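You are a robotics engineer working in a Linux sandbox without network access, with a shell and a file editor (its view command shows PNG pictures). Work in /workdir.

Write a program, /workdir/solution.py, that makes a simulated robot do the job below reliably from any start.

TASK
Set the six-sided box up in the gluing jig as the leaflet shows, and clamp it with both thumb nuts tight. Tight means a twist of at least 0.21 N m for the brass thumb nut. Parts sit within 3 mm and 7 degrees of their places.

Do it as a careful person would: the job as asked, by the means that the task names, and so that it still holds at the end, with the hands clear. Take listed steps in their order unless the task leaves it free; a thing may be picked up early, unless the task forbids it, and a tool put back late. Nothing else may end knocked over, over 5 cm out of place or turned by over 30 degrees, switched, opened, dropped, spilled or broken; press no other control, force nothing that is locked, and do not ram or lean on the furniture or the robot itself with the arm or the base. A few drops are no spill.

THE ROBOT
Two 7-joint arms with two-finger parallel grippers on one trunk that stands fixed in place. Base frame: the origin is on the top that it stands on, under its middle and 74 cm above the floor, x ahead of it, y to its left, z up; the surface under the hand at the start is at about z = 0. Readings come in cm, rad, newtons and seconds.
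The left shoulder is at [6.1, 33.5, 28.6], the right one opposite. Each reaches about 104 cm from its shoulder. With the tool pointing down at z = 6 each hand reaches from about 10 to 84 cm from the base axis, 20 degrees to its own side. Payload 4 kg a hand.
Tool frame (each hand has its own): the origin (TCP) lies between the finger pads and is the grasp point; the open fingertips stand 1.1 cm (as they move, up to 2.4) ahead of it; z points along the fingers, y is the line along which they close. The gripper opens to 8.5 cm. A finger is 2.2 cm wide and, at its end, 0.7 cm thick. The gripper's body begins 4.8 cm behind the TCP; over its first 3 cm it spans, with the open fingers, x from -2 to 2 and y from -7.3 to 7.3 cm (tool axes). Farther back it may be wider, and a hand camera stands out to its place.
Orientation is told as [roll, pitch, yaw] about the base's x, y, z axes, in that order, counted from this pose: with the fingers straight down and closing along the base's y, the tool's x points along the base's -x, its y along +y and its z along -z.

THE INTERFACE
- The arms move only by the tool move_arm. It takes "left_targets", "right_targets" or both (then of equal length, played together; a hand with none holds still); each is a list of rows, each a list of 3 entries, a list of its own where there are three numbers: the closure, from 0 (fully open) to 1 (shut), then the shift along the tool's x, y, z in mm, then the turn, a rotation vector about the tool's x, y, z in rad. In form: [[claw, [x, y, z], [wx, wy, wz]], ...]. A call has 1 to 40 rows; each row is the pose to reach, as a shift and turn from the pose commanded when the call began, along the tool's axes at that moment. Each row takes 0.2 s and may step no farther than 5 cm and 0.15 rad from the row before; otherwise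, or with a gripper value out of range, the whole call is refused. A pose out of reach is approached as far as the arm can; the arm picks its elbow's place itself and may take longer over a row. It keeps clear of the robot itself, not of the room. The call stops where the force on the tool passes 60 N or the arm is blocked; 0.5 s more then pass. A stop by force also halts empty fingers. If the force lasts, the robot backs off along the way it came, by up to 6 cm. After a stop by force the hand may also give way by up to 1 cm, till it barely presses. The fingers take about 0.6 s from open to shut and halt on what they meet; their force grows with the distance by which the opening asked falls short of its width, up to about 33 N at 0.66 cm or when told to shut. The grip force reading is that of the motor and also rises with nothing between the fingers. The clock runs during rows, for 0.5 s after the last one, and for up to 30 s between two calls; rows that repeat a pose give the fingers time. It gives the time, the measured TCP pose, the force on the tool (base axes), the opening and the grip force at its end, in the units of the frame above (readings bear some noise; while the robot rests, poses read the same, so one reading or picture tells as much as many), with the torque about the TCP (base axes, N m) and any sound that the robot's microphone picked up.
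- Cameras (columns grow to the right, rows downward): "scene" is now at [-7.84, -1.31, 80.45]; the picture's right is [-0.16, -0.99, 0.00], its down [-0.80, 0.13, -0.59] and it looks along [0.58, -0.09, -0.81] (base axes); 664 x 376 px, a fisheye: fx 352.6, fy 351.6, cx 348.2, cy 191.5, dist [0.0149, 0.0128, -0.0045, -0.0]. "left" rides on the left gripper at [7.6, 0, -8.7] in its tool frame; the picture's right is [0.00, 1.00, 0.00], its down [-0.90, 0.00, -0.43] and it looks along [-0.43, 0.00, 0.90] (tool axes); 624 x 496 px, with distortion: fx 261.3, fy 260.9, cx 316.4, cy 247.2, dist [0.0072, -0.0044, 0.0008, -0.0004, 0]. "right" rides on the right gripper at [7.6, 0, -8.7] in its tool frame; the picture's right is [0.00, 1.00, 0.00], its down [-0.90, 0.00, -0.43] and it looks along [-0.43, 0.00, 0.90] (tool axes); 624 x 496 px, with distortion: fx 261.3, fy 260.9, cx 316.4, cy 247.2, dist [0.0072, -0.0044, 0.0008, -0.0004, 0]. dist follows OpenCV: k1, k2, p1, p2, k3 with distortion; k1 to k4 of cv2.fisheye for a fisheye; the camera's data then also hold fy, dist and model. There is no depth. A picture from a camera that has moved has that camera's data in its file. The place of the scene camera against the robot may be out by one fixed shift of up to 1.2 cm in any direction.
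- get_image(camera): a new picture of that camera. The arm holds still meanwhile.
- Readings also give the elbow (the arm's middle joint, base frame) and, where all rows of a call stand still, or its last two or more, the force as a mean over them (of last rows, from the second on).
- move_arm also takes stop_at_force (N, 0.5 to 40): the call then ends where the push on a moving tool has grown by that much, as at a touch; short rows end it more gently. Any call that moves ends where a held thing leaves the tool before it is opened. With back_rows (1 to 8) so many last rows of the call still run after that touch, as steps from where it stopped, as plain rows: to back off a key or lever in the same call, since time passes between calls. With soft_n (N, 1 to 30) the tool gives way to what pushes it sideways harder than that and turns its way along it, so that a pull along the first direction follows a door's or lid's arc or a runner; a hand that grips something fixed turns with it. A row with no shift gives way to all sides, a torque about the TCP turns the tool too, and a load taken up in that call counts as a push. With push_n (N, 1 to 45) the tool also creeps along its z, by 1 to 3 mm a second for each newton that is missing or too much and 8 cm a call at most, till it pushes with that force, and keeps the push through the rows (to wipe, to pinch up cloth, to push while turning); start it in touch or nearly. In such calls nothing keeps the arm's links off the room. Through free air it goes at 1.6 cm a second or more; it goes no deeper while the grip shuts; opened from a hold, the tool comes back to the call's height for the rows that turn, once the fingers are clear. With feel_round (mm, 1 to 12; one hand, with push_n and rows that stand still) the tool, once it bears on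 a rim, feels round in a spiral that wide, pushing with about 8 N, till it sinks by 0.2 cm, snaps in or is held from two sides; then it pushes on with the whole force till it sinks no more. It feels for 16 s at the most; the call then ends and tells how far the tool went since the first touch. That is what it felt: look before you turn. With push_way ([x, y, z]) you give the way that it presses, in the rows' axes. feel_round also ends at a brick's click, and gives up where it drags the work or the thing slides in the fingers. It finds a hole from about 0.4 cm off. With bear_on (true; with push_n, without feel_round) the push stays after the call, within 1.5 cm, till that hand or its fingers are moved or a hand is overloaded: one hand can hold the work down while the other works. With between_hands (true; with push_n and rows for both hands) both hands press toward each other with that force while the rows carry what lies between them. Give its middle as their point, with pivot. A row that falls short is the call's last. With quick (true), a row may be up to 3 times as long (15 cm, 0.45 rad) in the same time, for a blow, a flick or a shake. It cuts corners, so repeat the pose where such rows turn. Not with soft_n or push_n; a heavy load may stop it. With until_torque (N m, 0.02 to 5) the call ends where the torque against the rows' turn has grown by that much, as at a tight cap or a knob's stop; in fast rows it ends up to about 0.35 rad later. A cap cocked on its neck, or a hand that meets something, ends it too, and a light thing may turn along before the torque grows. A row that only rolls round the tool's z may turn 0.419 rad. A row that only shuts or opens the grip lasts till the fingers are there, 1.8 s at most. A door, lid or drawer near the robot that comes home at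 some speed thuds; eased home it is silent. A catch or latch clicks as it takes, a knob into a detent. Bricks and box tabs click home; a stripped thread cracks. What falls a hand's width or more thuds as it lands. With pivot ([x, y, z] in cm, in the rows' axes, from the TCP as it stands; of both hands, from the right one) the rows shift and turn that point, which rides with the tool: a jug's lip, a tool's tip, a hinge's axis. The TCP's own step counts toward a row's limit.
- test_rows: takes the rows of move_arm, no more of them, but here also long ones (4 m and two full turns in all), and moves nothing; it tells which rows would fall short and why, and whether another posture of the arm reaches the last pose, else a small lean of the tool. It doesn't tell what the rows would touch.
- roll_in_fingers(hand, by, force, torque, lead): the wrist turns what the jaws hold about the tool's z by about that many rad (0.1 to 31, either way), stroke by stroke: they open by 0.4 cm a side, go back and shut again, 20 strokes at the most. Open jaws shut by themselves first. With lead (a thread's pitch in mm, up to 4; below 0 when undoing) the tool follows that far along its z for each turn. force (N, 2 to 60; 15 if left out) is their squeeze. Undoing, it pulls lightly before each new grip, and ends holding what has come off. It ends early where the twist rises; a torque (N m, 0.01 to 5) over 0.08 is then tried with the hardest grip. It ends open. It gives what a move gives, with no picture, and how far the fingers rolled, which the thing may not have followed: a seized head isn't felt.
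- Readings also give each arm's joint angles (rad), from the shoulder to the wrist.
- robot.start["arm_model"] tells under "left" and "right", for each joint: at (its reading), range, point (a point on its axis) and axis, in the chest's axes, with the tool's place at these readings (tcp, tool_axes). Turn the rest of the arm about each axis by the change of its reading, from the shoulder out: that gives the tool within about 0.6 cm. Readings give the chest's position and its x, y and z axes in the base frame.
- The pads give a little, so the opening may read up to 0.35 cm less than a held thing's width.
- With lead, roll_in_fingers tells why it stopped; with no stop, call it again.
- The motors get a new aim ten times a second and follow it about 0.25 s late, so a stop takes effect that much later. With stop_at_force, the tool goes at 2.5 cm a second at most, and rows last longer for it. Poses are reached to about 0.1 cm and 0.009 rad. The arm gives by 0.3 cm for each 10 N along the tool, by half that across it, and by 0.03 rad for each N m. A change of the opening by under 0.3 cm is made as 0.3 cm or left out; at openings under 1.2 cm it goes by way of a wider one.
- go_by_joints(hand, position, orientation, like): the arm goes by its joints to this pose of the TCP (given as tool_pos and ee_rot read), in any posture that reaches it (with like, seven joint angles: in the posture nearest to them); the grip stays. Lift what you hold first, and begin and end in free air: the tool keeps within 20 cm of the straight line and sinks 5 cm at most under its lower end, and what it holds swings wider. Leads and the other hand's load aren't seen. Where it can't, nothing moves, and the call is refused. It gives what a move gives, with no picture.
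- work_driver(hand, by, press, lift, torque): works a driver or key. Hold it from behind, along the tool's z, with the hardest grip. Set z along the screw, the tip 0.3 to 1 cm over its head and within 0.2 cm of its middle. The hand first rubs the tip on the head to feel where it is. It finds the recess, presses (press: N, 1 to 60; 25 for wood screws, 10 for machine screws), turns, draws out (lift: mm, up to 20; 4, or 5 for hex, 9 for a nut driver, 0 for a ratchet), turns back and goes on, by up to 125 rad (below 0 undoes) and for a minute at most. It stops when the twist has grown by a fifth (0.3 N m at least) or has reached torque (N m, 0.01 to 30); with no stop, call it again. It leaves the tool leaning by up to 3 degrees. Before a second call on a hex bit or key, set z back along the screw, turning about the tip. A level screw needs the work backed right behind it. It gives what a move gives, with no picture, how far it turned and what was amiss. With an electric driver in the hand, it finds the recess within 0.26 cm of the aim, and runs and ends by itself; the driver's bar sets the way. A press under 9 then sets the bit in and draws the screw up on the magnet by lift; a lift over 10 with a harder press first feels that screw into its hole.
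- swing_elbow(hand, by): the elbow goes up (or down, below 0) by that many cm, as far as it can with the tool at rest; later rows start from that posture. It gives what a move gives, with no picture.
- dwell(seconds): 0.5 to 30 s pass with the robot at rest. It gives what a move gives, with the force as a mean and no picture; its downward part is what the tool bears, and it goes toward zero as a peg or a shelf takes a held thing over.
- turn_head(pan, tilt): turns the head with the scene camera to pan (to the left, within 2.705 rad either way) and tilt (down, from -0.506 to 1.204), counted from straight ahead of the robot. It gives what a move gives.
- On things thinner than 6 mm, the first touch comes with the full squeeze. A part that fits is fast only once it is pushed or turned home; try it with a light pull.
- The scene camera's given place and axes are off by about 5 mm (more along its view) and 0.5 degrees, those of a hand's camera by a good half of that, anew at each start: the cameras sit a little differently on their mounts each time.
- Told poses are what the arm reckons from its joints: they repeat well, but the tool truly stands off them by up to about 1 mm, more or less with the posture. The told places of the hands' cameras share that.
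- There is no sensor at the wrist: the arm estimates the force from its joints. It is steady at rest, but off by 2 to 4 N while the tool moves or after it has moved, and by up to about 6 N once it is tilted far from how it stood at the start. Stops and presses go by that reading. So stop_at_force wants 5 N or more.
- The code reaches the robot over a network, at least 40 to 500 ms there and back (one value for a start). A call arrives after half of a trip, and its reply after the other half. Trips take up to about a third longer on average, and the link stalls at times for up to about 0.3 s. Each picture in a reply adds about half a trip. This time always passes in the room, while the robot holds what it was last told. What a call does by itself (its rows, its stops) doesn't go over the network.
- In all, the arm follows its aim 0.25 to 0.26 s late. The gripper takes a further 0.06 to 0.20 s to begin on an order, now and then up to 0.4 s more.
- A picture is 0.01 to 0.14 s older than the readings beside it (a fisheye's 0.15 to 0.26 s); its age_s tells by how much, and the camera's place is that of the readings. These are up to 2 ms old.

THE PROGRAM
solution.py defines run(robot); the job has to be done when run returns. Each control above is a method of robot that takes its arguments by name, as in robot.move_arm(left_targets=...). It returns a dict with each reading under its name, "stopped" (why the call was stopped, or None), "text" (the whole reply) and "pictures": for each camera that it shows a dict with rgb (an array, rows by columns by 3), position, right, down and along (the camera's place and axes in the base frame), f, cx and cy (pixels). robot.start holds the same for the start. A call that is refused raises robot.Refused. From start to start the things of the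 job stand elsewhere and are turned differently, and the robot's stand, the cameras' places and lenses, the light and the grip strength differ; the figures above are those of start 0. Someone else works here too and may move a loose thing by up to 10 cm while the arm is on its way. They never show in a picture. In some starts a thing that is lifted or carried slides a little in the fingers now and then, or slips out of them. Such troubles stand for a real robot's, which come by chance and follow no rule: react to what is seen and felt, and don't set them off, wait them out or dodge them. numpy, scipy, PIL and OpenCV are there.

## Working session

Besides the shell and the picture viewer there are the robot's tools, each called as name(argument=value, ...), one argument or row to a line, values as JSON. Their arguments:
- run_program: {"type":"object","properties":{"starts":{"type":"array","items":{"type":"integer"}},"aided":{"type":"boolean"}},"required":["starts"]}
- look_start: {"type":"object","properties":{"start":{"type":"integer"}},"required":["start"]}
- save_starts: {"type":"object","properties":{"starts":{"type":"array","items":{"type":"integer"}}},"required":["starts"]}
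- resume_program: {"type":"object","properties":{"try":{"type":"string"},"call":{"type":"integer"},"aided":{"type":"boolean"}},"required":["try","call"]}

Start 0 reads:
time: 0.0
left_tool_pos: [35.05, 13.93, 38.62]
left_ee_rot: [-0.002, -0.002, 0.003]
left_force: [0.0, 0.0, 0.0]
left_ft_torque: [0.0, 0.0, 0.0]
left_width: 8.51
left_finger_force: 0.1
left_joint angles: [0.185, 0.098, -0.44, 1.511, 0.042, 1.539, 2.515]
left_elbow: [9.9, 32.9, 70.5]
right_tool_pos: [36.27, -10.19, 38.29]
right_ee_rot: [0.0, 0.0, 0.0]
right_force: [0.0, 0.0, 0.0]
right_ft_torque: [0.0, 0.0, 0.0]
right_width: 8.51
right_finger_force: 0.0
right_joint angles: [0.358, 0.173, -0.351, 1.436, 0.059, 1.543, 2.435]
right_elbow: [12.8, -31.1, 70.1]
chest position: [-0.02, -0.02, 28.59]
chest axes: [[1.0, 0.0, 0.0], [0.0, 1.0, 0.0], [0.0, 0.0, 1.0]]
head pan, tilt: [-0.159, 0.937]
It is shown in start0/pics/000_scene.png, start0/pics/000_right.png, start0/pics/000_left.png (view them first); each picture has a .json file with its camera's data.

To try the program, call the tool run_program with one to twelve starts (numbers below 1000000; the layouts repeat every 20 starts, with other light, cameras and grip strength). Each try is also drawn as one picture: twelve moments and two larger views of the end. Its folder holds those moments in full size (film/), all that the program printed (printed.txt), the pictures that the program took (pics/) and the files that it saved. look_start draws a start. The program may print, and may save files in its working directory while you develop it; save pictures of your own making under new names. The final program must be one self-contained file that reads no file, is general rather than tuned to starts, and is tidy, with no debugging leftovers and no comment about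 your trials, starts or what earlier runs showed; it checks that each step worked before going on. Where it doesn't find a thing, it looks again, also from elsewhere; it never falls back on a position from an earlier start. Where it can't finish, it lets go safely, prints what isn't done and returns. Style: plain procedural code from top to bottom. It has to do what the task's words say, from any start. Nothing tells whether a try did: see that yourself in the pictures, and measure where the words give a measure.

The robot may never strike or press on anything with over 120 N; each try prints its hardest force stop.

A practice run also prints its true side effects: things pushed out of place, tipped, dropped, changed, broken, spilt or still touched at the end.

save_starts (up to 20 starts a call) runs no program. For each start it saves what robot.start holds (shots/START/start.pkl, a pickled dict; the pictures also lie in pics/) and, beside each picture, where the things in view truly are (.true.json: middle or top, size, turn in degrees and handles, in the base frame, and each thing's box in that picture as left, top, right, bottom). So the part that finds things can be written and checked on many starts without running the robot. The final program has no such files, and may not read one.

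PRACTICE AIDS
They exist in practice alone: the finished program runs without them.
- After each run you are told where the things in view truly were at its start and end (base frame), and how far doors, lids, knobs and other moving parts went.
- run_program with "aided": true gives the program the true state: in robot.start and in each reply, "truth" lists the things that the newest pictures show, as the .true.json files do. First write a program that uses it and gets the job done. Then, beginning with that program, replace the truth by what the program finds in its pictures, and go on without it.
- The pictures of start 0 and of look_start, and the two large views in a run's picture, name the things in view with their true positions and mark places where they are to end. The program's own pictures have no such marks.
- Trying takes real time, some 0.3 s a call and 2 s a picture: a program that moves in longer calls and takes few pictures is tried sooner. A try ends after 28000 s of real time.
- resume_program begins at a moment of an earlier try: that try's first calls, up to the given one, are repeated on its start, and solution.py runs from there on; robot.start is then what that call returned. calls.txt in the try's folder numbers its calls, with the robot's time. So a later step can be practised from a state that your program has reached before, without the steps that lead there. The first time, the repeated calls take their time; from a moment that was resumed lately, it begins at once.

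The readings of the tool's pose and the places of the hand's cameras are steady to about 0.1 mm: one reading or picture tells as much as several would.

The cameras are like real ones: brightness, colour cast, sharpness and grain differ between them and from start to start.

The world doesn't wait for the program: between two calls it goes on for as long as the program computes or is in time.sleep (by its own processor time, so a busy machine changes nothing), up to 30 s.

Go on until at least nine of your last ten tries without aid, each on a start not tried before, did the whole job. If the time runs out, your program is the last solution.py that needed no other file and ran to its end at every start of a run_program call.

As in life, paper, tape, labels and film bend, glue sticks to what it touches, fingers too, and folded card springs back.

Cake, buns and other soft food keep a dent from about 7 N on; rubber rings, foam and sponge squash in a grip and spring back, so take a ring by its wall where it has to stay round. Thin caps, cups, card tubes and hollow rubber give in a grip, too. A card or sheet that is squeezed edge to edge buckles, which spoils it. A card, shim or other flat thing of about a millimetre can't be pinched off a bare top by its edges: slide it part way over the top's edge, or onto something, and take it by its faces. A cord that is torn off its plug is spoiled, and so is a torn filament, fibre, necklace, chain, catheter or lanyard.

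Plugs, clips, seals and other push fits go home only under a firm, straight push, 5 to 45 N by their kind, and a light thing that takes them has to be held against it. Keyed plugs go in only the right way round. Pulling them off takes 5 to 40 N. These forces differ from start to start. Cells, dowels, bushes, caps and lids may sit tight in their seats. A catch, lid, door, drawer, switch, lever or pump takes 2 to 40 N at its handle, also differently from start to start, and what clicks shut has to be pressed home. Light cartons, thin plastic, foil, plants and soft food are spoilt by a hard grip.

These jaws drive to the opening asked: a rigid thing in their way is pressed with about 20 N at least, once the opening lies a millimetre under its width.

```bash
cd /workdir; ls -laR . | head -50; cat start0/pics/*.json; nproc; free -g; python3 -c "import cv2, scipy, numpy; print(cv2.__version__, scipy.__version__, numpy.__version__)"
```

```text
.:
total 16
drwxr-xr-x  4 agent agent 4096 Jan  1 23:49 .
drwxr-xr-x 22 root  root  4096 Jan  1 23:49 ..
drwxr-xr-x  2 agent agent 4096 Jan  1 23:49 pics
drwxr-xr-x  3 agent agent 4096 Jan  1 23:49 start0

./pics:
total 8
drwxr-xr-x 2 agent agent 4096 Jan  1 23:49 .
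drwxr-xr-x 4 agent agent 4096 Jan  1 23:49 ..

./start0:
total 12
drwxr-xr-x 3 agent agent 4096 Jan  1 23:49 .
drwxr-xr-x 4 agent agent 4096 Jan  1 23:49 ..
drwxr-xr-x 2 agent agent 4096 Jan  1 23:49 pics

./start0/pics:
total 1200
drwxr-xr-x 2 agent agent   4096 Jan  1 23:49 .
drwxr-xr-x 3 agent agent   4096 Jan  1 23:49 ..
-rw-r--r-- 1 agent agent    272 Jan  1  1970 000_left.json
-rw-r--r-- 1 agent agent 415288 Jan  1  1970 000_left.png
-rw-r--r-- 1 agent agent    274 Jan  1  1970 000_right.json
-rw-r--r-- 1 agent agent 423929 Jan  1  1970 000_right.png
-rw-r--r-- 1 agent agent    270 Jan  1  1970 000_scene.json
-rw-r--r-- 1 agent agent 361181 Jan  1  1970 000_scene.png
{"position": [27.38, 14.03, 47.22], "right": [-0.0016, 1.0, -0.0018], "down": [0.9019, 0.0023, 0.4319], "along": [0.4319, -0.001, -0.9019], "f": 261.3, "cx": 316.4, "cy": 247.2, "fy": 260.9, "dist": [0.0072, -0.0044, 0.0008, -0.0004, 0], "model": "radial", "age_s": 0.023}{"position": [28.58, -10.31, 46.99], "right": [0.0008, 1.0, -0.0006], "down": [0.9023, -0.0004, 0.4313], "along": [0.4313, -0.0009, -0.9023], "f": 261.3, "cx": 316.4, "cy": 247.2, "fy": 260.9, "dist": [0.0072, -0.0044, 0.0008, -0.0004, 0], "model": "radial", "age_s": 0.037}{"position": [-7.84, -1.31, 80.45], "right": [-0.1584, -0.9874, 0.0], "down": [-0.7962, 0.1278, -0.5913], "along": [0.5839, -0.0937, -0.8064], "f": 352.6, "cx": 348.2, "cy": 191.5, "fy": 351.6, "dist": [0.0149, 0.0128, -0.0045, -0.0], "model": "fisheye", "age_s": 0.169}2
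               total        used        free      shared  buff/cache   available
Mem:               3           0           3           0           0           3
Swap:              0           0           0
4.12.0 1.16.1 2.3.5
```

View /workdir/start0/pics/000_scene.png

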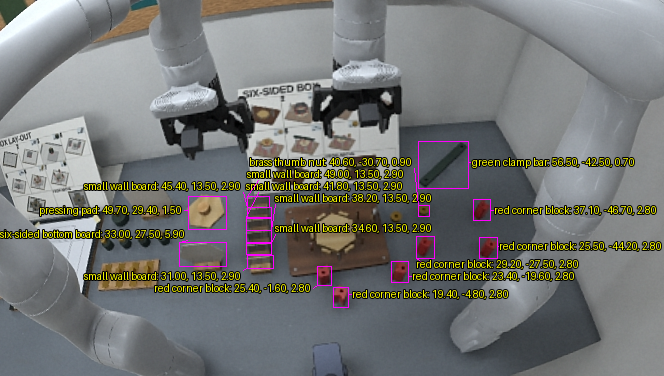

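View /workdir/start0/pics/000_right.png

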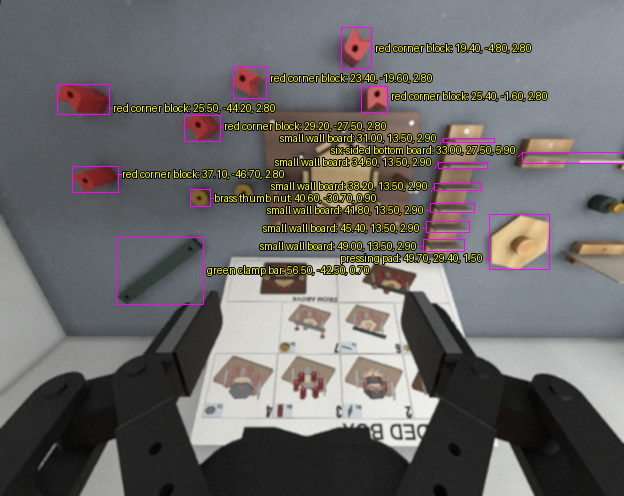

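View /workdir/start0/pics/000_left.png

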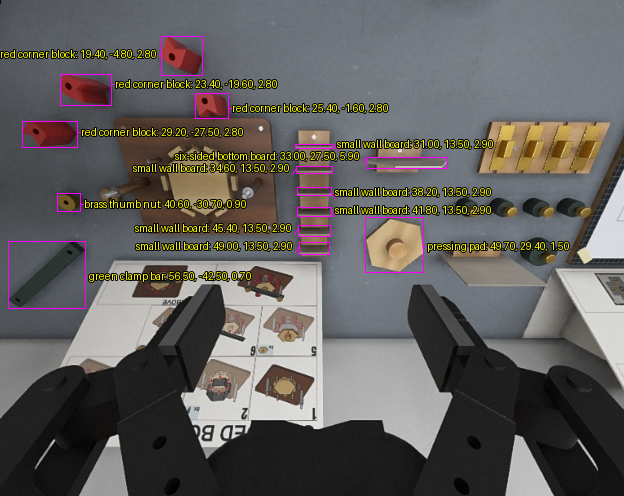

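save_starts(
  starts=[0,1,2,3,4,5,6,7,8,9,10,11,12,13,14,15,16,17,18,19],
)

```text
shots/0: start.pkl, pics/000_scene.true.json, pics/000_right.true.json, pics/000_left.true.json
shots/1: start.pkl, pics/000_scene.true.json, pics/000_right.true.json, pics/000_left.true.json
shots/2: start.pkl, pics/000_scene.true.json, pics/000_right.true.json, pics/000_left.true.json
shots/3: start.pkl, pics/000_scene.true.json, pics/000_right.true.json, pics/000_left.true.json
shots/4: start.pkl, pics/000_scene.true.json, pics/000_right.true.json, pics/000_left.true.json
shots/5: start.pkl, pics/000_scene.true.json, pics/000_right.true.json, pics/000_left.true.json
shots/6: start.pkl, pics/000_scene.true.json, pics/000_right.true.json, pics/000_left.true.json
shots/7: start.pkl, pics/000_scene.true.json, pics/000_right.true.json, pics/000_left.true.json
shots/8: start.pkl, pics/000_scene.true.json, pics/000_right.true.json, pics/000_left.true.json
shots/9: start.pkl, pics/000_scene.true.json, pics/000_right.true.json, pics/000_left.true.json
shots/10: start.pkl, pics/000_scene.true.json, pics/000_right.true.json, pics/000_left.true.json
shots/11: start.pkl, pics/000_scene.true.json, pics/000_right.true.json, pics/000_left.true.json
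shots/12: start.pkl, pics/000_scene.true.json, pics/000_right.true.json, pics/000_left.true.json
shots/13: start.pkl, pics/000_scene.true.json, pics/000_right.true.json, pics/000_left.true.json
shots/14: start.pkl, pics/000_scene.true.json, pics/000_right.true.json, pics/000_left.true.json
shots/15: start.pkl, pics/000_scene.true.json, pics/000_right.true.json, pics/000_left.true.json
shots/16: start.pkl, pics/000_scene.true.json, pics/000_right.true.json, pics/000_left.true.json
shots/17: start.pkl, pics/000_scene.true.json, pics/000_right.true.json, pics/000_left.true.json
shots/18: start.pkl, pics/000_scene.true.json, pics/000_right.true.json, pics/000_left.true.json
shots/19: start.pkl, pics/000_scene.true.json, pics/000_right.true.json, pics/000_left.true.json
```

```bash
cd /workdir; ls -R shots | head -30; cat shots/0/pics/*scene*.true.json
```

```text
shots:
0
1
10
11
12
13
14
15
16
17
18
19
2
3
4
5
6
7
8
9

shots/0:
pics
start.pkl

shots/0/pics:
000_left.json
000_left.png
000_left.true.json
{"time_s": 0.0, "things": [{"name": "small wall board", "centre": [31.0, 13.5, 2.9], "size": [5.7, 0.3, 4.5], "yaw": -90.0, "tilt": 0, "foot_top_z": [0.6, 5.1], "box": [247, 255, 273, 268]}, {"name": "small wall board", "centre": [34.6, 13.5, 2.9], "size": [5.7, 0.3, 4.5], "yaw": -90.0, "tilt": 0, "foot_top_z": [0.6, 5.1], "box": [246, 243, 271, 254]}, {"name": "small wall board", "centre": [38.2, 13.5, 2.9], "size": [5.7, 0.3, 4.5], "yaw": -90.0, "tilt": 0, "foot_top_z": [0.6, 5.1], "box": [246, 230, 271, 242]}, {"name": "small wall board", "centre": [41.8, 13.5, 2.9], "size": [5.7, 0.3, 4.5], "yaw": -90.0, "tilt": 0, "foot_top_z": [0.6, 5.1], "box": [246, 217, 271, 230]}, {"name": "small wall board", "centre": [45.4, 13.5, 2.9], "size": [5.7, 0.3, 4.5], "yaw": -90.0, "tilt":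 0, "foot_top_z": [0.6, 5.1], "box": [247, 207, 271, 218]}, {"name": "small wall board", "centre": [49.0, 13.5, 2.9], "size": [5.7, 0.3, 4.5], "yaw": -90.0, "tilt": 0, "foot_top_z": [0.6, 5.1], "box": [247, 196, 269, 207]}, {"name": "red corner block", "centre": [19.4, -4.8, 2.8], "size": [2.8, 2.6, 5.5], "yaw": -33.0, "tilt": 0, "foot_top_z": [0.0, 5.5], "box": [333, 287, 348, 307]}, {"name": "red corner block", "centre": [37.1, -46.7, 2.8], "size": [2.8, 2.6, 5.5], "yaw": 114.0, "tilt": 0, "foot_top_z": [0.0, 5.5], "box": [473, 199, 490, 220]}, {"name": "red corner block", "centre": [29.2, -27.5, 2.8], "size": [2.8, 2.6, 5.5], "yaw": 129.0, "tilt": 0, "foot_top_z": [0.0, 5.5], "box": [416, 236, 434, 258]}, {"name": "red corner block", "centre": [25.4, -1.6, 2.8], "size": [2.8, 2.6, 5.5], "yaw": -174.0, "tilt": 0, "foot_top_z": [0.0, 5.5], "box": [317, 266, 331, 285]}, {"name": "red corner block", "centre": [25.5, -44.2, 2.8], "size": [2.8, 2.6, 5.5], "yaw": 141.0, "tilt": 0, "foot_top_z": [0.0, 5.5], "box": [479, 237, 497, 258]}, {"name": "red corner block", "centre": [23.4, -19.6, 2.8], "size": [2.8, 2.6, 5.5], "yaw": -117.0, "tilt": 0, "foot_top_z": [0.0, 5.5], "box": [391, 261, 408, 282]}, {"name": "six-sided bottom board", "centre": [33.0, 27.5, 5.9], "size": [10.6, 12.2, 0.3], "yaw": -180.0, "tilt": 90, "foot_top_z": [0.6, 11.2], "box": [179, 242, 226, 266]}, {"name": "pressing pad", "centre": [49.7, 29.4, 1.5], "size": [10.4, 12.0, 2.9], "yaw": 166.0, "tilt": 0, "foot_top_z": [0.0, 2.9], "box": [188, 196, 226, 229]}, {"name": "green clamp bar", "centre": [56.5, -42.5, 0.7], "size": [23.0, 2.6, 1.3], "yaw": -54.0, "tilt": 0, "foot_top_z": [0.0, 1.3], "box": [418, 141, 468, 188]}, {"name": "brass thumb nut", "centre": [40.6, -30.7, 0.9], "size": [3.0, 3.0, 1.7], "yaw":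 72.0, "tilt": 0, "foot_top_z": [0.0, 1.7], "box": [418, 205, 429, 216]}]}
```

```bash
cd /workdir; cat > showtruth.py <<'E'
import json,glob,sys,pickle
for s in range(20):
    seen={}
    for f in glob.glob(f'shots/{s}/pics/*.true.json'):
        for t in json.load(open(f))['things']:
            seen[(t['name'],tuple(t['centre']))]=t
    print('== start',s)
    names=sorted(set(k[0] for k in seen))
    for n in names:
        L=[t for k,t in seen.items() if k[0]==n]
        print('  ',n,L[0]['size'],[(t['centre'][0],t['centre'][1],t['yaw']) for t in L])
E
python3 showtruth.py; python3 -c "
import pickle
d=pickle.load(open('shots/0/start.pkl','rb'))
for k,v in d.items():
    if k=='pictures':
        for c,p in v.items(): print(c,{a:(b if a!='rgb' else b.shape) for a,b in p.items()})
    else: print(k,repr(v))
"
```

```text
== start 0
   brass thumb nut [3.0, 3.0, 1.7] [(40.6, -30.7, 72.0)]
   green clamp bar [23.0, 2.6, 1.3] [(56.5, -42.5, -54.0)]
   pressing pad [10.4, 12.0, 2.9] [(49.7, 29.4, 166.0)]
   red corner block [2.8, 2.6, 5.5] [(19.4, -4.8, -33.0), (37.1, -46.7, 114.0), (29.2, -27.5, 129.0), (25.4, -1.6, -174.0), (25.5, -44.2, 141.0), (23.4, -19.6, -117.0)]
   six-sided bottom board [10.6, 12.2, 0.3] [(33.0, 27.5, -180.0)]
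   small wall board [5.7, 0.3, 4.5] [(31.0, 13.5, -90.0), (34.6, 13.5, -90.0), (38.2, 13.5, -90.0), (41.8, 13.5, -90.0), (45.4, 13.5, -90.0), (49.0, 13.5, -90.0)]
== start 1
   brass thumb nut [3.0, 3.0, 1.7] [(36.6, -42.2, -96.0)]
   green clamp bar [23.0, 2.6, 1.3] [(48.5, -45.2, 85.0)]
   pressing pad [10.4, 12.0, 2.9] [(42.4, 29.0, 177.0)]
   red corner block [2.8, 2.6, 5.5] [(35.8, -36.5, 158.0), (26.3, -24.1, 76.0), (34.9, -51.5, -111.0), (38.6, -24.4, 29.0), (32.0, -29.7, -24.0), (24.5, -37.5, -3.0)]
   six-sided bottom board [10.6, 12.2, 0.3] [(28.0, 27.5, 180.0)]
   small wall board [5.7, 0.3, 4.5] [(26.0, 13.5, -90.0), (29.6, 13.5, -90.0), (33.2, 13.5, -90.0), (36.8, 13.5, -90.0), (40.4, 13.5, -90.0), (44.0, 13.5, -90.0)]
== start 2
   brass thumb nut [3.0, 3.0, 1.7] [(38.3, -34.4, 101.0)]
   green clamp bar [23.0, 2.6, 1.3] [(55.0, -32.4, -25.0)]
   pressing pad [10.4, 12.0, 2.9] [(46.4, 31.8, -116.0)]
   red corner block [2.8, 2.6, 5.5] [(27.0, -38.8, -85.0), (33.7, -41.8, -124.0), (23.6, -11.8, -93.0), (29.7, -32.5, 176.0), (38.6, -48.3, -73.0), (20.1, -22.2, -145.0)]
   six-sided bottom board [10.6, 12.2, 0.3] [(33.0, 32.5, 180.0)]
   small wall board [5.7, 0.3, 4.5] [(31.0, 18.5, -90.0), (34.6, 18.5, -90.0), (38.2, 18.5, -90.0), (41.8, 18.5, -90.0), (45.4, 18.5, -90.0), (49.0, 18.5, -90.0)]
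== start 3
   brass thumb nut [3.0, 3.0, 1.7] [(34.4, -28.0, -154.0)]
   green clamp bar [23.0, 2.6, 1.3] [(37.0, -40.8, 178.0)]
   pressing pad [10.4, 12.0, 2.9] [(48.9, 31.8, -31.0)]
   red corner block [2.8, 2.6, 5.5] [(41.7, -29.9, 99.0), (21.8, -1.0, -54.0), (23.9, -9.6, -156.0), (12.1, -23.3, -134.0), (48.6, -26.6, 56.0), (50.9, -48.5, 146.0)]
   six-sided bottom board [10.6, 12.2, 0.3] [(33.0, 32.5, 180.0)]
   small wall board [5.7, 0.3, 4.5] [(31.0, 18.5, -90.0), (34.6, 18.5, -90.0), (38.2, 18.5, -90.0), (41.8, 18.5, -90.0), (45.4, 18.5, -90.0), (49.0, 18.5, -90.0)]
== start 4
   brass thumb nut [3.0, 3.0, 1.7] [(50.1, -36.8, -147.0)]
   green clamp bar [23.0, 2.6, 1.3] [(51.4, -19.7, -2.0)]
   pressing pad [10.4, 12.0, 2.9] [(49.3, 42.8, 5.0)]
   red corner block [2.8, 2.6, 5.5] [(19.6, -27.8, -176.0), (29.6, -19.5, 156.0), (19.2, -9.0, 103.0), (27.7, -8.2, 129.0), (34.4, -13.3, -9.0), (45.5, -26.6, -85.0)]
   six-sided bottom board [10.6, 12.2, 0.3] [(28.0, 42.5, 180.0)]
   small wall board [5.7, 0.3, 4.5] [(26.0, 28.5, -90.0), (29.6, 28.5, -90.0), (33.2, 28.5, -90.0), (36.8, 28.5, -90.0), (40.4, 28.5, -90.0), (44.0, 28.5, -90.0)]
== start 5
   brass thumb nut [3.0, 3.0, 1.7] [(11.9, -19.5, -53.0)]
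   green clamp bar [23.0, 2.6, 1.3] [(63.5, -20.8, 141.0)]
   pressing pad [10.4, 12.0, 2.9] [(50.5, 42.4, -110.0)]
   red corner block [2.8, 2.6, 5.5] [(40.8, -5.4, 72.0), (31.6, -8.7, -128.0), (24.1, 10.4, -1.0), (44.2, -11.9, -173.0), (38.4, -14.3, -132.0), (46.4, -21.0, 90.0)]
   six-sided bottom board [10.6, 12.2, 0.3] [(33.0, 42.5, 180.0)]
   small wall board [5.7, 0.3, 4.5] [(31.0, 28.5, -90.0), (34.6, 28.5, -90.0), (38.2, 28.5, -90.0), (41.8, 28.5, -90.0), (45.4, 28.5, -90.0), (49.0, 28.5, -90.0)]
== start 6
   brass thumb nut [3.0, 3.0, 1.7] [(39.4, -43.9, 43.0)]
   green clamp bar [23.0, 2.6, 1.3] [(46.9, -22.0, -92.0)]
   pressing pad [10.4, 12.0, 2.9] [(53.7, 37.9, 176.0)]
   red corner block [2.8, 2.6, 5.5] [(30.3, -38.8, -129.0), (37.2, -10.8, 148.0), (41.3, -28.6, 5.0), (14.7, -29.9, -25.0), (52.3, -23.3, 152.0), (64.0, -24.8, 69.0)]
   six-sided bottom board [10.6, 12.2, 0.3] [(33.0, 37.5, 180.0)]
   small wall board [5.7, 0.3, 4.5] [(31.0, 23.5, -90.0), (34.6, 23.5, -90.0), (38.2, 23.5, -90.0), (41.8, 23.5, -90.0), (45.4, 23.5, -90.0), (49.0, 23.5, -90.0)]
== start 7
   green clamp bar [23.0, 2.6, 1.3] [(34.9, -36.5, -3.0)]
   leaflet [42.0, 19.3, 26.5] [(52.9, -11.0, -90.0)]
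   pressing pad [10.4, 12.0, 2.9] [(42.5, 22.8, -100.0)]
   red corner block [2.8, 2.6, 5.5] [(22.8, -27.2, 143.0), (32.4, -25.6, -3.0), (25.8, -49.2, 87.0), (7.5, -11.7, -105.0)]
   six-sided bottom board [10.6, 12.2, 0.3] [(23.0, 22.5, 180.0)]
   small wall board [5.7, 0.3, 4.5] [(21.0, 8.5, -90.0), (24.6, 8.5, -90.0), (28.2, 8.5, -90.0), (31.8, 8.5, -90.0), (35.4, 8.5, -90.0), (39.0, 8.5, -90.0)]
== start 8
   brass thumb nut [3.0, 3.0, 1.7] [(27.7, -11.8, -31.0)]
   green clamp bar [23.0, 2.6, 1.3] [(54.3, -32.6, 129.0)]
   pressing pad [10.4, 12.0, 2.9] [(48.2, 39.2, -127.0)]
   red corner block [2.8, 2.6, 5.5] [(30.7, -27.2, -179.0), (41.9, -39.4, 75.0), (25.2, -28.4, 72.0), (40.6, -12.4, -101.0), (36.3, -21.0, -17.0), (39.1, -33.6, 83.0)]
   six-sided bottom board [10.6, 12.2, 0.3] [(33.0, 37.5, 180.0)]
   small wall board [5.7, 0.3, 4.5] [(31.0, 23.5, -90.0), (34.6, 23.5, -90.0), (38.2, 23.5, -90.0), (41.8, 23.5, -90.0), (45.4, 23.5, -90.0), (49.0, 23.5, -90.0)]
== start 9
   brass thumb nut [3.0, 3.0, 1.7] [(26.3, -35.6, 19.0)]
   green clamp bar [23.0, 2.6, 1.3] [(43.2, -29.3, -171.0)]
   pressing pad [10.4, 12.0, 2.9] [(37.3, 39.9, 98.0)]
   red corner block [2.8, 2.6, 5.5] [(41.5, -20.9, -128.0), (19.4, 4.5, 130.0), (29.8, -11.8, 143.0), (23.7, -7.1, 81.0), (37.1, -13.5, 73.0), (37.7, -7.1, -125.0)]
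   six-sided bottom board [10.6, 12.2, 0.3] [(28.0, 42.5, 180.0)]
   small wall board [5.7, 0.3, 4.5] [(26.0, 28.5, -90.0), (29.6, 28.5, -90.0), (33.2, 28.5, -90.0), (36.8, 28.5, -90.0), (40.4, 28.5, -90.0), (44.0, 28.5, -90.0)]
== start 10
   brass thumb nut [3.0, 3.0, 1.7] [(17.9, -25.1, 125.0)]
   green clamp bar [23.0, 2.6, 1.3] [(43.3, -25.8, 112.0)]
   pressing pad [10.4, 12.0, 2.9] [(57.5, 32.2, -106.0)]
   red corner block [2.8, 2.6, 5.5] [(15.7, -36.0, 45.0), (52.7, -30.9, 146.0), (27.6, -38.0, -64.0), (23.6, -21.9, -63.0), (29.2, -15.1, 88.0), (29.4, -28.8, -115.0)]
   six-sided bottom board [10.6, 12.2, 0.3] [(33.0, 32.5, -180.0)]
   small wall board [5.7, 0.3, 4.5] [(31.0, 18.5, -90.0), (34.6, 18.5, -90.0), (38.2, 18.5, -90.0), (41.8, 18.5, -90.0), (45.4, 18.5, -90.0), (49.0, 18.5, -90.0)]
== start 11
   brass thumb nut [3.0, 3.0, 1.7] [(31.2, -35.6, 31.0)]
   green clamp bar [23.0, 2.6, 1.3] [(46.8, -21.9, -29.0)]
   pressing pad [10.4, 12.0, 2.9] [(52.6, 42.6, 21.0)]
   red corner block [2.8, 2.6, 5.5] [(15.7, 10.9, 90.0), (49.1, 5.6, -55.0), (39.8, -8.8, -88.0), (21.3, -36.0, -50.0), (24.5, -9.2, 16.0), (18.4, -1.9, -122.0)]
   six-sided bottom board [10.6, 12.2, 0.3] [(33.0, 42.5, 180.0)]
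   small wall board [5.7, 0.3, 4.5] [(31.0, 28.5, -90.0), (34.6, 28.5, -90.0), (38.2, 28.5, -90.0), (41.8, 28.5, -90.0), (45.4, 28.5, -90.0), (49.0, 28.5, -90.0)]
== start 12
   brass thumb nut [3.0, 3.0, 1.7] [(29.1, -32.6, 132.0)]
   green clamp bar [23.0, 2.6, 1.3] [(53.2, -32.3, 7.0)]
   pressing pad [10.4, 12.0, 2.9] [(53.0, 30.9, -160.0)]
   red corner block [2.8, 2.6, 5.5] [(32.9, -22.4, 38.0), (21.3, -2.9, 61.0), (38.8, -42.2, 161.0), (52.6, -41.7, 173.0), (28.5, -41.4, -40.0), (47.4, -50.4, 72.0)]
   six-sided bottom board [10.6, 12.2, 0.3] [(33.0, 32.5, 180.0)]
   small wall board [5.7, 0.3, 4.5] [(31.0, 18.5, -90.0), (34.6, 18.5, -90.0), (38.2, 18.5, -90.0), (41.8, 18.5, -90.0), (45.4, 18.5, -90.0), (49.0, 18.5, -90.0)]
== start 13
   brass thumb nut [3.0, 3.0, 1.7] [(32.1, -27.2, -176.0)]
   green clamp bar [23.0, 2.6, 1.3] [(35.7, -34.6, 3.0)]
   pressing pad [10.4, 12.0, 2.9] [(44.3, 32.9, -20.0)]
   red corner block [2.8, 2.6, 5.5] [(65.1, -30.6, -174.0), (39.5, -46.5, -43.0), (49.8, -44.4, -46.0), (38.8, -26.3, 165.0), (19.5, 3.6, -65.0), (21.7, -48.2, -21.0)]
   six-sided bottom board [10.6, 12.2, 0.3] [(33.0, 32.5, 180.0)]
   small wall board [5.7, 0.3, 4.5] [(31.0, 18.5, -90.0), (34.6, 18.5, -90.0), (38.2, 18.5, -90.0), (41.8, 18.5, -90.0), (45.4, 18.5, -90.0), (49.0, 18.5, -90.0)]
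== start 14
   brass thumb nut [3.0, 3.0, 1.7] [(37.4, -32.6, -140.0)]
   green clamp bar [23.0, 2.6, 1.3] [(44.5, -40.1, -84.0)]
   pressing pad [10.4, 12.0, 2.9] [(51.7, 26.7, 91.0)]
   red corner block [2.8, 2.6, 5.5] [(39.3, -23.5, 150.0), (27.3, -38.9, 158.0), (21.7, -27.5, 49.0), (34.1, -45.2, -79.0), (52.6, -31.3, 48.0), (13.9, -39.1, -145.0)]
   six-sided bottom board [10.6, 12.2, 0.3] [(33.0, 27.5, 180.0)]
   small wall board [5.7, 0.3, 4.5] [(31.0, 13.5, -90.0), (34.6, 13.5, -90.0), (38.2, 13.5, -90.0), (41.8, 13.5, -90.0), (45.4, 13.5, -90.0), (49.0, 13.5, -90.0)]
== start 15
   brass thumb nut [3.0, 3.0, 1.7] [(5.6, -22.6, 177.0)]
   green clamp bar [23.0, 2.6, 1.3] [(49.3, -30.6, -12.0)]
   pressing pad [10.4, 12.0, 2.9] [(45.6, 38.5, -167.0)]
   red corner block [2.8, 2.6, 5.5] [(25.3, -11.9, 25.0), (33.3, -45.6, -13.0), (24.3, -21.9, -161.0), (34.0, -32.6, 100.0), (45.9, -44.5, -76.0), (38.1, -14.2, -10.0)]
   six-sided bottom board [10.6, 12.2, 0.3] [(28.0, 37.5, 180.0)]
   small wall board [5.7, 0.3, 4.5] [(26.0, 23.5, -90.0), (29.6, 23.5, -90.0), (33.2, 23.5, -90.0), (36.8, 23.5, -90.0), (40.4, 23.5, -90.0), (44.0, 23.5, -90.0)]
== start 16
   brass thumb nut [3.0, 3.0, 1.7] [(14.4, -30.3, 131.0)]
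   green clamp bar [23.0, 2.6, 1.3] [(18.5, -17.5, -11.0)]
   pressing pad [10.4, 12.0, 2.9] [(39.1, 33.8, 95.0)]
   red corner block [2.8, 2.6, 5.5] [(11.4, -2.5, 41.0), (30.6, -51.3, 122.0), (43.0, -30.7, -140.0), (29.2, -27.6, -95.0), (34.2, -32.0, 76.0), (25.5, -42.9, 101.0)]
   six-sided bottom board [10.6, 12.2, 0.3] [(23.0, 32.5, 180.0)]
   small wall board [5.7, 0.3, 4.5] [(21.0, 18.5, -90.0), (24.6, 18.5, -90.0), (28.2, 18.5, -90.0), (31.8, 18.5, -90.0), (35.4, 18.5, -90.0), (39.0, 18.5, -90.0)]
== start 17
   brass thumb nut [3.0, 3.0, 1.7] [(41.4, -18.9, -28.0)]
   green clamp bar [23.0, 2.6, 1.3] [(17.4, 2.1, 54.0)]
   pressing pad [10.4, 12.0, 2.9] [(48.9, 30.4, -74.0)]
   red corner block [2.8, 2.6, 5.5] [(26.9, -21.5, 29.0), (40.4, -50.8, 95.0), (46.6, -25.3, -137.0), (11.5, -21.7, 147.0), (15.4, -34.0, -175.0), (28.5, -31.0, -44.0)]
   six-sided bottom board [10.6, 12.2, 0.3] [(33.0, 32.5, -180.0)]
   small wall board [5.7, 0.3, 4.5] [(31.0, 18.5, -90.0), (34.6, 18.5, -90.0), (38.2, 18.5, -90.0), (41.8, 18.5, -90.0), (45.4, 18.5, -90.0), (49.0, 18.5, -90.0)]
== start 18
   brass thumb nut [3.0, 3.0, 1.7] [(20.4, -18.8, -70.0)]
   green clamp bar [23.0, 2.6, 1.3] [(57.7, -22.9, 20.0)]
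   pressing pad [10.4, 12.0, 2.9] [(41.4, 30.2, 86.0)]
   red corner block [2.8, 2.6, 5.5] [(41.1, -17.0, 140.0), (48.4, -37.0, 5.0), (29.6, -16.5, 112.0), (31.7, -29.4, -133.0), (22.8, -6.4, 172.0), (38.8, -28.8, -144.0)]
   six-sided bottom board [10.6, 12.2, 0.3] [(33.0, 32.5, 180.0)]
   small wall board [5.7, 0.3, 4.5] [(31.0, 18.5, -90.0), (34.6, 18.5, -90.0), (38.2, 18.5, -90.0), (41.8, 18.5, -90.0), (45.4, 18.5, -90.0), (49.0, 18.5, -90.0)]
== start 19
   brass thumb nut [3.0, 3.0, 1.7] [(60.7, -39.0, 125.0)]
   green clamp bar [23.0, 2.6, 1.3] [(33.8, -61.6, -166.0)]
   pressing pad [10.4, 12.0, 2.9] [(56.5, 20.8, 125.0)]
   red corner block [2.8, 2.6, 5.5] [(50.1, -29.1, -97.0), (33.8, -36.9, -19.0), (22.9, -24.3, -128.0), (40.2, -29.4, 90.0), (49.0, -10.1, 83.0), (42.1, -45.0, -6.0)]
   six-sided bottom board [10.6, 12.2, 0.3] [(33.0, 22.5, -180.0)]
   small wall board [5.7, 0.3, 4.5] [(31.0, 8.5, -90.0), (34.6, 8.5, -90.0), (38.2, 8.5, -90.0), (41.8, 8.5, -90.0), (45.4, 8.5, -90.0), (49.0, 8.5, -90.0)]
stopped None
text 'time: 0.0\nleft_tool_pos: [35.05, 13.93, 38.62]\nleft_ee_rot: [-0.002, -0.002, 0.003]\nleft_force: [0.0, 0.0, 0.0]\nleft_ft_torque: [0.0, 0.0, 0.0]\nleft_width: 8.51\nleft_finger_force: 0.1\nleft_joint angles: [0.185, 0.098, -0.44, 1.511, 0.042, 1.539, 2.515]\nleft_elbow: [9.9, 32.9, 70.5]\nright_tool_pos: [36.27, -10.19, 38.29]\nright_ee_rot: [0.0, 0.0, 0.0]\nright_force: [0.0, 0.0, 0.0]\nright_ft_torque: [0.0, 0.0, 0.0]\nright_width: 8.51\nright_finger_force: 0.0\nright_joint angles: [0.358, 0.173, -0.351, 1.436, 0.059, 1.543, 2.435]\nright_elbow: [12.8, -31.1, 70.1]\nchest position: [-0.02, -0.02, 28.59]\nchest axes: [[1.0, 0.0, 0.0], [0.0, 1.0, 0.0], [0.0, 0.0, 1.0]]\nhead pan, tilt: [-0.159, 0.937]'
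time 0.0
left_tool_pos [35.05, 13.93, 38.62]
left_ee_rot [-0.002, -0.002, 0.003]
left_force [0.0, 0.0, 0.0]
left_ft_torque [0.0, 0.0, 0.0]
left_width 8.51
left_finger_force 0.1
left_joint angles [0.185, 0.098, -0.44, 1.511, 0.042, 1.539, 2.515]
left_elbow [9.9, 32.9, 70.5]
right_tool_pos [36.27, -10.19, 38.29]
right_ee_rot [0.0, 0.0, 0.0]
right_force [0.0, 0.0, 0.0]
right_ft_torque [0.0, 0.0, 0.0]
right_width 8.51
right_finger_force 0.0
right_joint angles [0.358, 0.173, -0.351, 1.436, 0.059, 1.543, 2.435]
right_elbow [12.8, -31.1, 70.1]
chest position [-0.02, -0.02, 28.59]
chest axes [[1.0, 0.0, 0.0], [0.0, 1.0, 0.0], [0.0, 0.0, 1.0]]
head pan, tilt [-0.159, 0.937]
scene {'position': array([-7.84, -1.31, 80.45]), 'right': array([-0.1584, -0.9874,  0.    ]), 'down': array([-0.7962,  0.1278, -0.5913]), 'along': array([ 0.5839, -0.0937, -0.8064]), 'f': 352.6, 'cx': 348.2, 'cy': 191.5, 'fy': 351.6, 'dist': array([ 0.0149,  0.0128, -0.0045, -0.    ]), 'model': 'fisheye', 'age_s': 0.169, 'rgb': (376, 664, 3)}
right {'position': array([ 28.58, -10.31,  46.99]), 'right': array([ 8.e-04,  1.e+00, -6.e-04]), 'down': array([ 9.023e-01, -4.000e-04,  4.313e-01]), 'along': array([ 4.313e-01, -9.000e-04, -9.023e-01]), 'f': 261.3, 'cx': 316.4, 'cy': 247.2, 'fy': 260.9, 'dist': array([ 0.0072, -0.0044,  0.0008, -0.0004,  0.    ]), 'model': 'radial', 'age_s': 0.037, 'rgb': (496, 624, 3)}
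left {'position': array([27.38, 14.03, 47.22]), 'right': array([-0.0016,  1.    , -0.0018]), 'down': array([0.9019, 0.0023, 0.4319]), 'along': array([ 0.4319, -0.001 , -0.9019]), 'f': 261.3, 'cx': 316.4, 'cy': 247.2, 'fy': 260.9, 'dist': array([ 0.0072, -0.0044,  0.0008, -0.0004,  0.    ]), 'model': 'radial', 'age_s': 0.023, 'rgb': (496, 624, 3)}
arm_model {'left': {'at': [0.18518, 0.09826, -0.43982, 1.51128, 0.04171, 1.53938, 2.51415], 'range': [[-3.05433, 3.05433], [-2.19911, 2.19911], [-3.05433, 3.05433], [0.03491, 2.53073], [-3.05433, 3.05433], [-2.04204, 2.04204], [-3.05433, 3.05433]], 'point': [[6.0, 33.0, -12.83], [6.1, 33.53, 0.0], [8.24, 33.78, 20.94], [9.9, 32.88, 41.9], [26.43, 20.18, 41.32], [35.01, 13.98, 41.01], [35.03, 13.94, 24.26]], 'axis': [[0.0, 0.0, -1.0], [0.1841, 0.9829, 0.0], [0.0964, -0.0181, 0.9952], [0.5831, 0.8113, -0.0418], [0.8109, -0.5844, -0.0294], [0.5846, 0.8113, -0.0001], [0.0016, -0.0012, -1.0]], 'slides': [False, False, False, False, False, False, False], 'tcp': [35.05, 13.92, 10.06], 'tool_axes': [[-1.0, -0.0029, -0.0016], [-0.0029, 1.0, -0.0012], [0.0016, -0.0012, -1.0]]}, 'right': {'at': [0.35797, 0.17244, -0.35151, 1.43641, 0.05952, 1.54252, 2.43543], 'range': [[-3.05433, 3.05433], [-2.19911, 2.19911], [-3.05433, 3.05433], [0.03491, 2.53073], [-3.05433, 3.05433], [-2.04204, 2.04204], [-3.05433, 3.05433]], 'point': [[6.0, -33.0, -12.83], [6.19, -33.5, 0.0], [9.79, -32.84, 20.73], [12.76, -31.09, 41.49], [28.2, -17.08, 40.95], [36.24, -10.19, 40.66], [36.25, -10.18, 23.92]], 'axis': [[0.0, 0.0, 1.0], [-0.3504, 0.9366, 0.0], [-0.1607, -0.0601, -0.9852], [-0.6467, 0.7605, 0.0591], [-0.7605, -0.6488, 0.0276], [-0.6491, 0.7607, -0.0005], [-0.0007, 0.0, 1.0]], 'slides': [False, False, False, False, False, False, False], 'tcp': [36.26, -10.18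, 9.71], 'tool_axes': [[-1.0, -0.0002, -0.0007], [-0.0002, 1.0, 0.0], [0.0007, 0.0, -1.0]]}}
```

```bash
cd /workdir; mkdir -p v; python3 -c "
import cv2,numpy as np
for a in range(0,20,6):
    ims=[cv2.imread(f'shots/{s}/pics/000_scene.png') for s in range(a,min(a+6,20))]
    while len(ims)<6: ims.append(ims[0]*0)
    cv2.imwrite(f'v/sc{a}.png',np.vstack([np.hstack(ims[i:i+2]) for i in (0,2,4)]))
"
```

```text
(no output)
```

View /workdir/v/sc0.png

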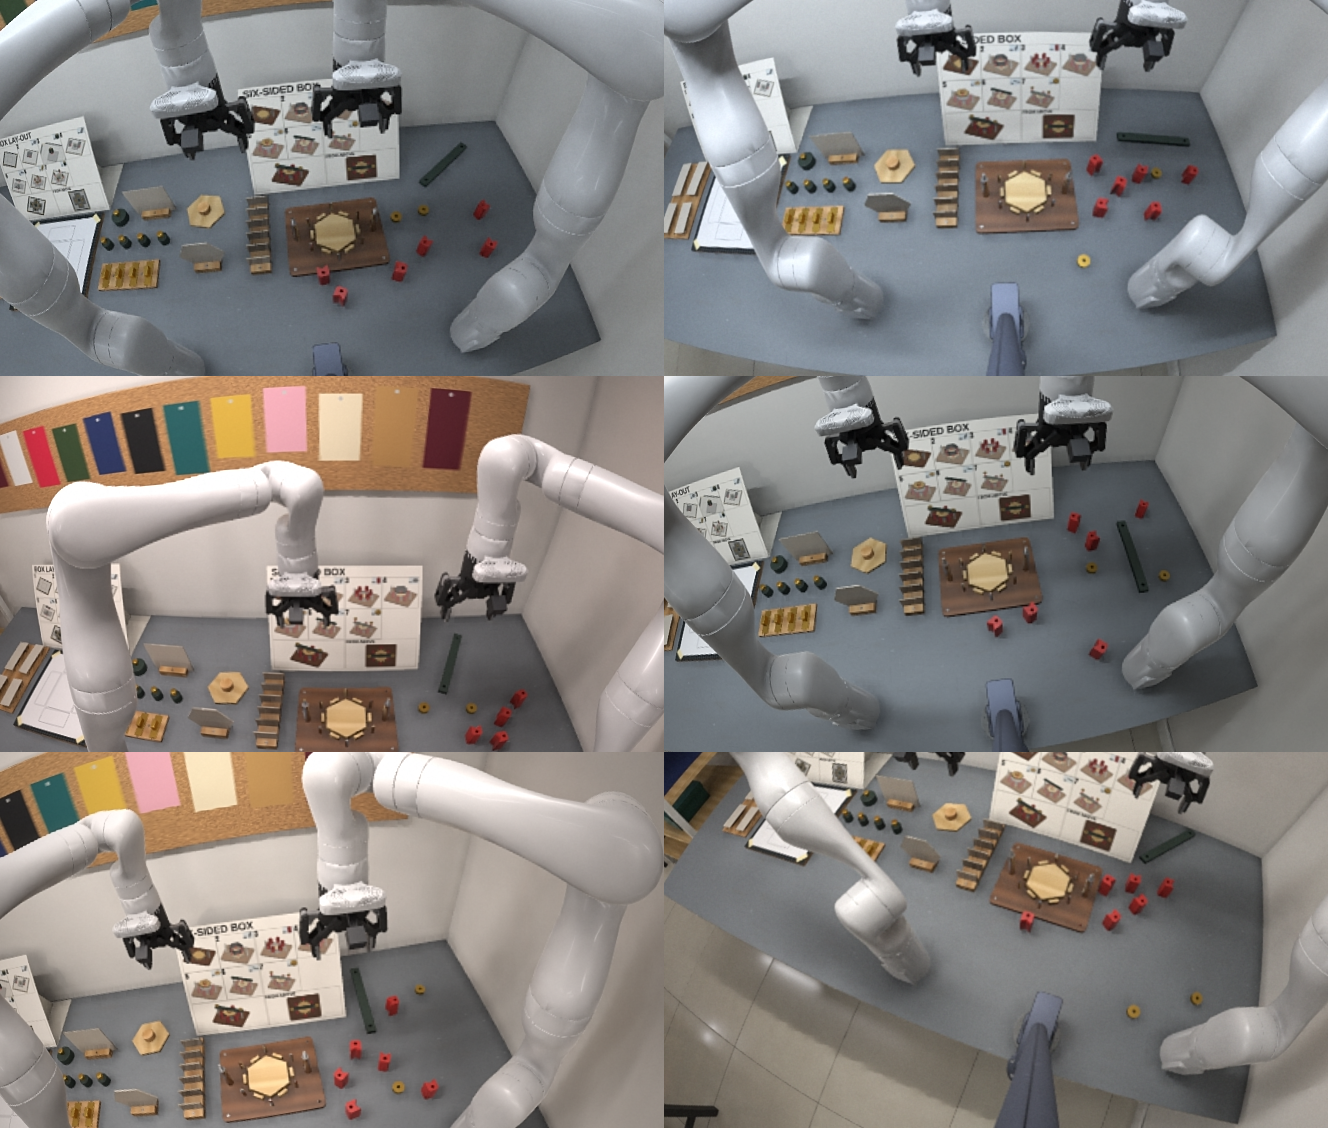

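View /workdir/v/sc6.png

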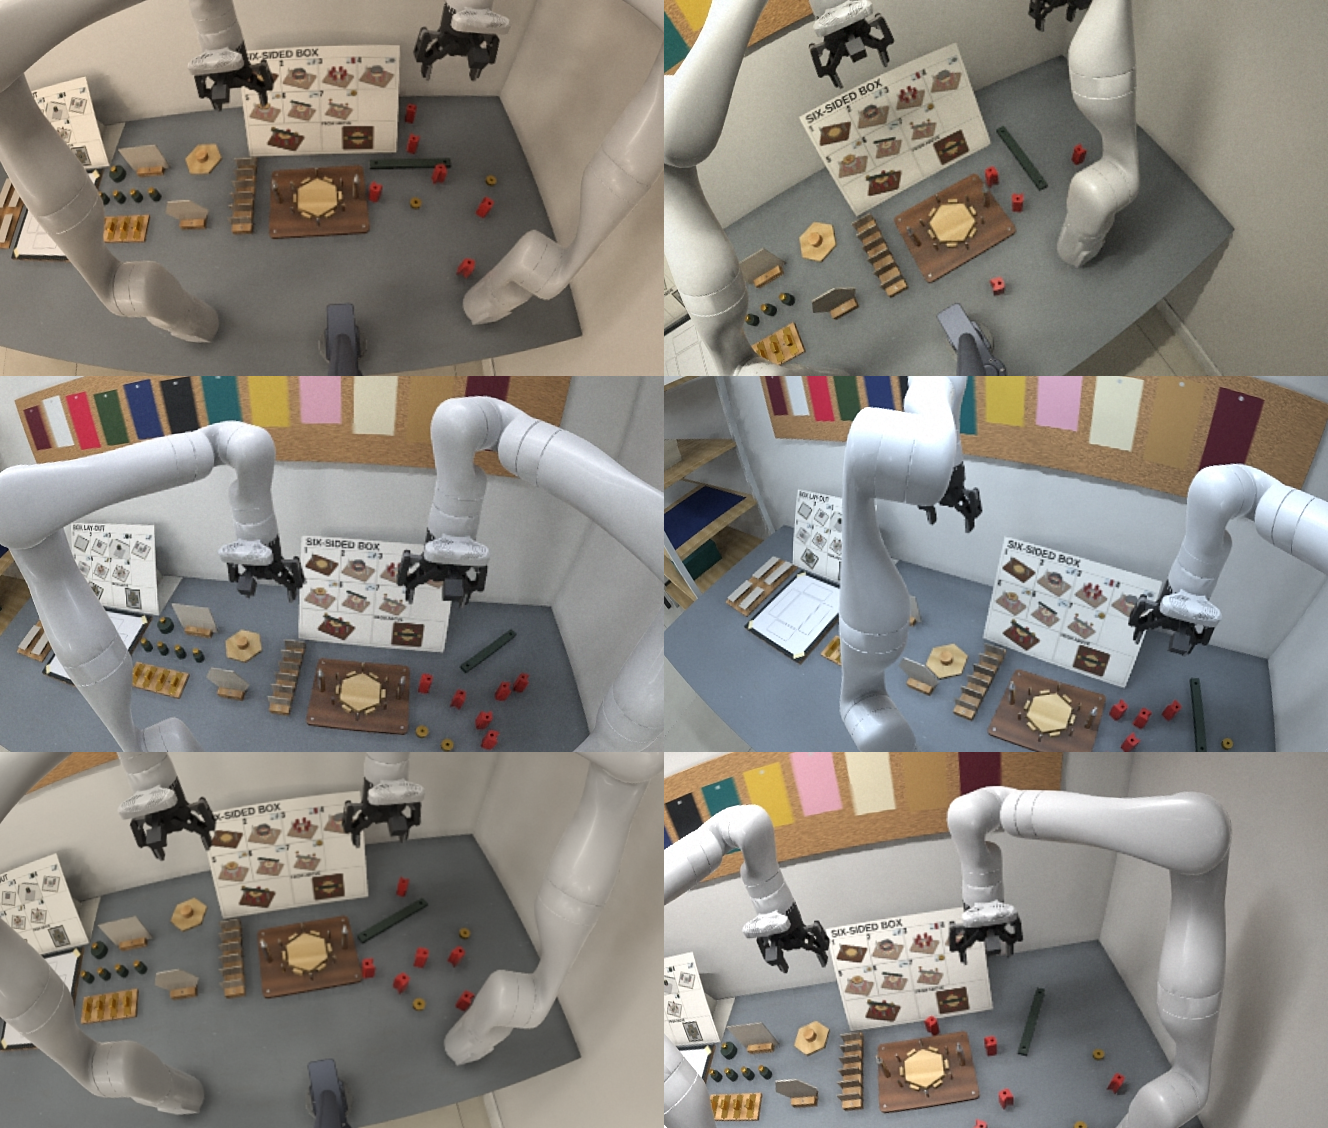

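```bash
cd /workdir; cat > lib0.py <<'E'
import numpy as np, cv2
from scipy.spatial.transform import Rotation as Rot
R0 = np.diag([-1., 1., -1.])
ST = {}
def note(r):
    ST['r'] = r
    return r
def pose(hand):
    r = ST['r']
    return np.array(r[hand+'_tool_pos'], float), Rot.from_euler('xyz', r[hand+'_ee_rot']).as_matrix() @ R0
def ori(yaw=0, pitch=0, roll=0):
    return Rot.from_euler('xyz', [roll, pitch, yaw], degrees=True).as_matrix() @ R0
def go(robot, hand, p, R, claw=0., step=4., **kw):
    p0, Ra = pose(hand)
    d = Ra.T @ (np.array(p, float) - p0)
    w = Rot.from_matrix(Ra.T @ R).as_rotvec()
    n = int(max(1, np.ceil(np.linalg.norm(d)/step), np.ceil(np.linalg.norm(w)/0.13)))
    rows = [[claw, list(d*10*k/n), list(w*k/n)] for k in range(1, n+1)]
    r = note(robot.move_arm(**{hand+'_targets': rows}, **kw))
    print(hand, np.round(p,2), '->', r[hand+'_tool_pos'], r[hand+'_ee_rot'], r['stopped'], r[hand+'_force'], r[hand+'_width'], r['time'], list(r['pictures']))
    return r
E
cat lib0.py > solution.py; cat >> solution.py <<'E'
def run(robot):
    note(robot.start)
    go(robot,'left',[35,35,38],ori())
    r=go(robot,'right',[42,-9,25],ori(pitch=-45))
    print(r['text']); print(r.keys())
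    robot.get_image(camera='right')
    robot.get_image(camera='scene')
    for y in (2,-9,-20):
        go(robot,'right',[56,y,24],ori(pitch=-75))
        robot.get_image(camera='right')
    for y in (-20,-9,2):
        go(robot,'right',[52,y,15],ori(pitch=-70))
        robot.get_image(camera='right')
    go(robot,'right',[42,-9,25],ori())
    r=robot.get_image(camera='right')
    print(r['text']); print(r.keys())
    go(robot,'right',[42,-9,14],ori())
    robot.get_image(camera='right')
E
```

```text
(no output)
```

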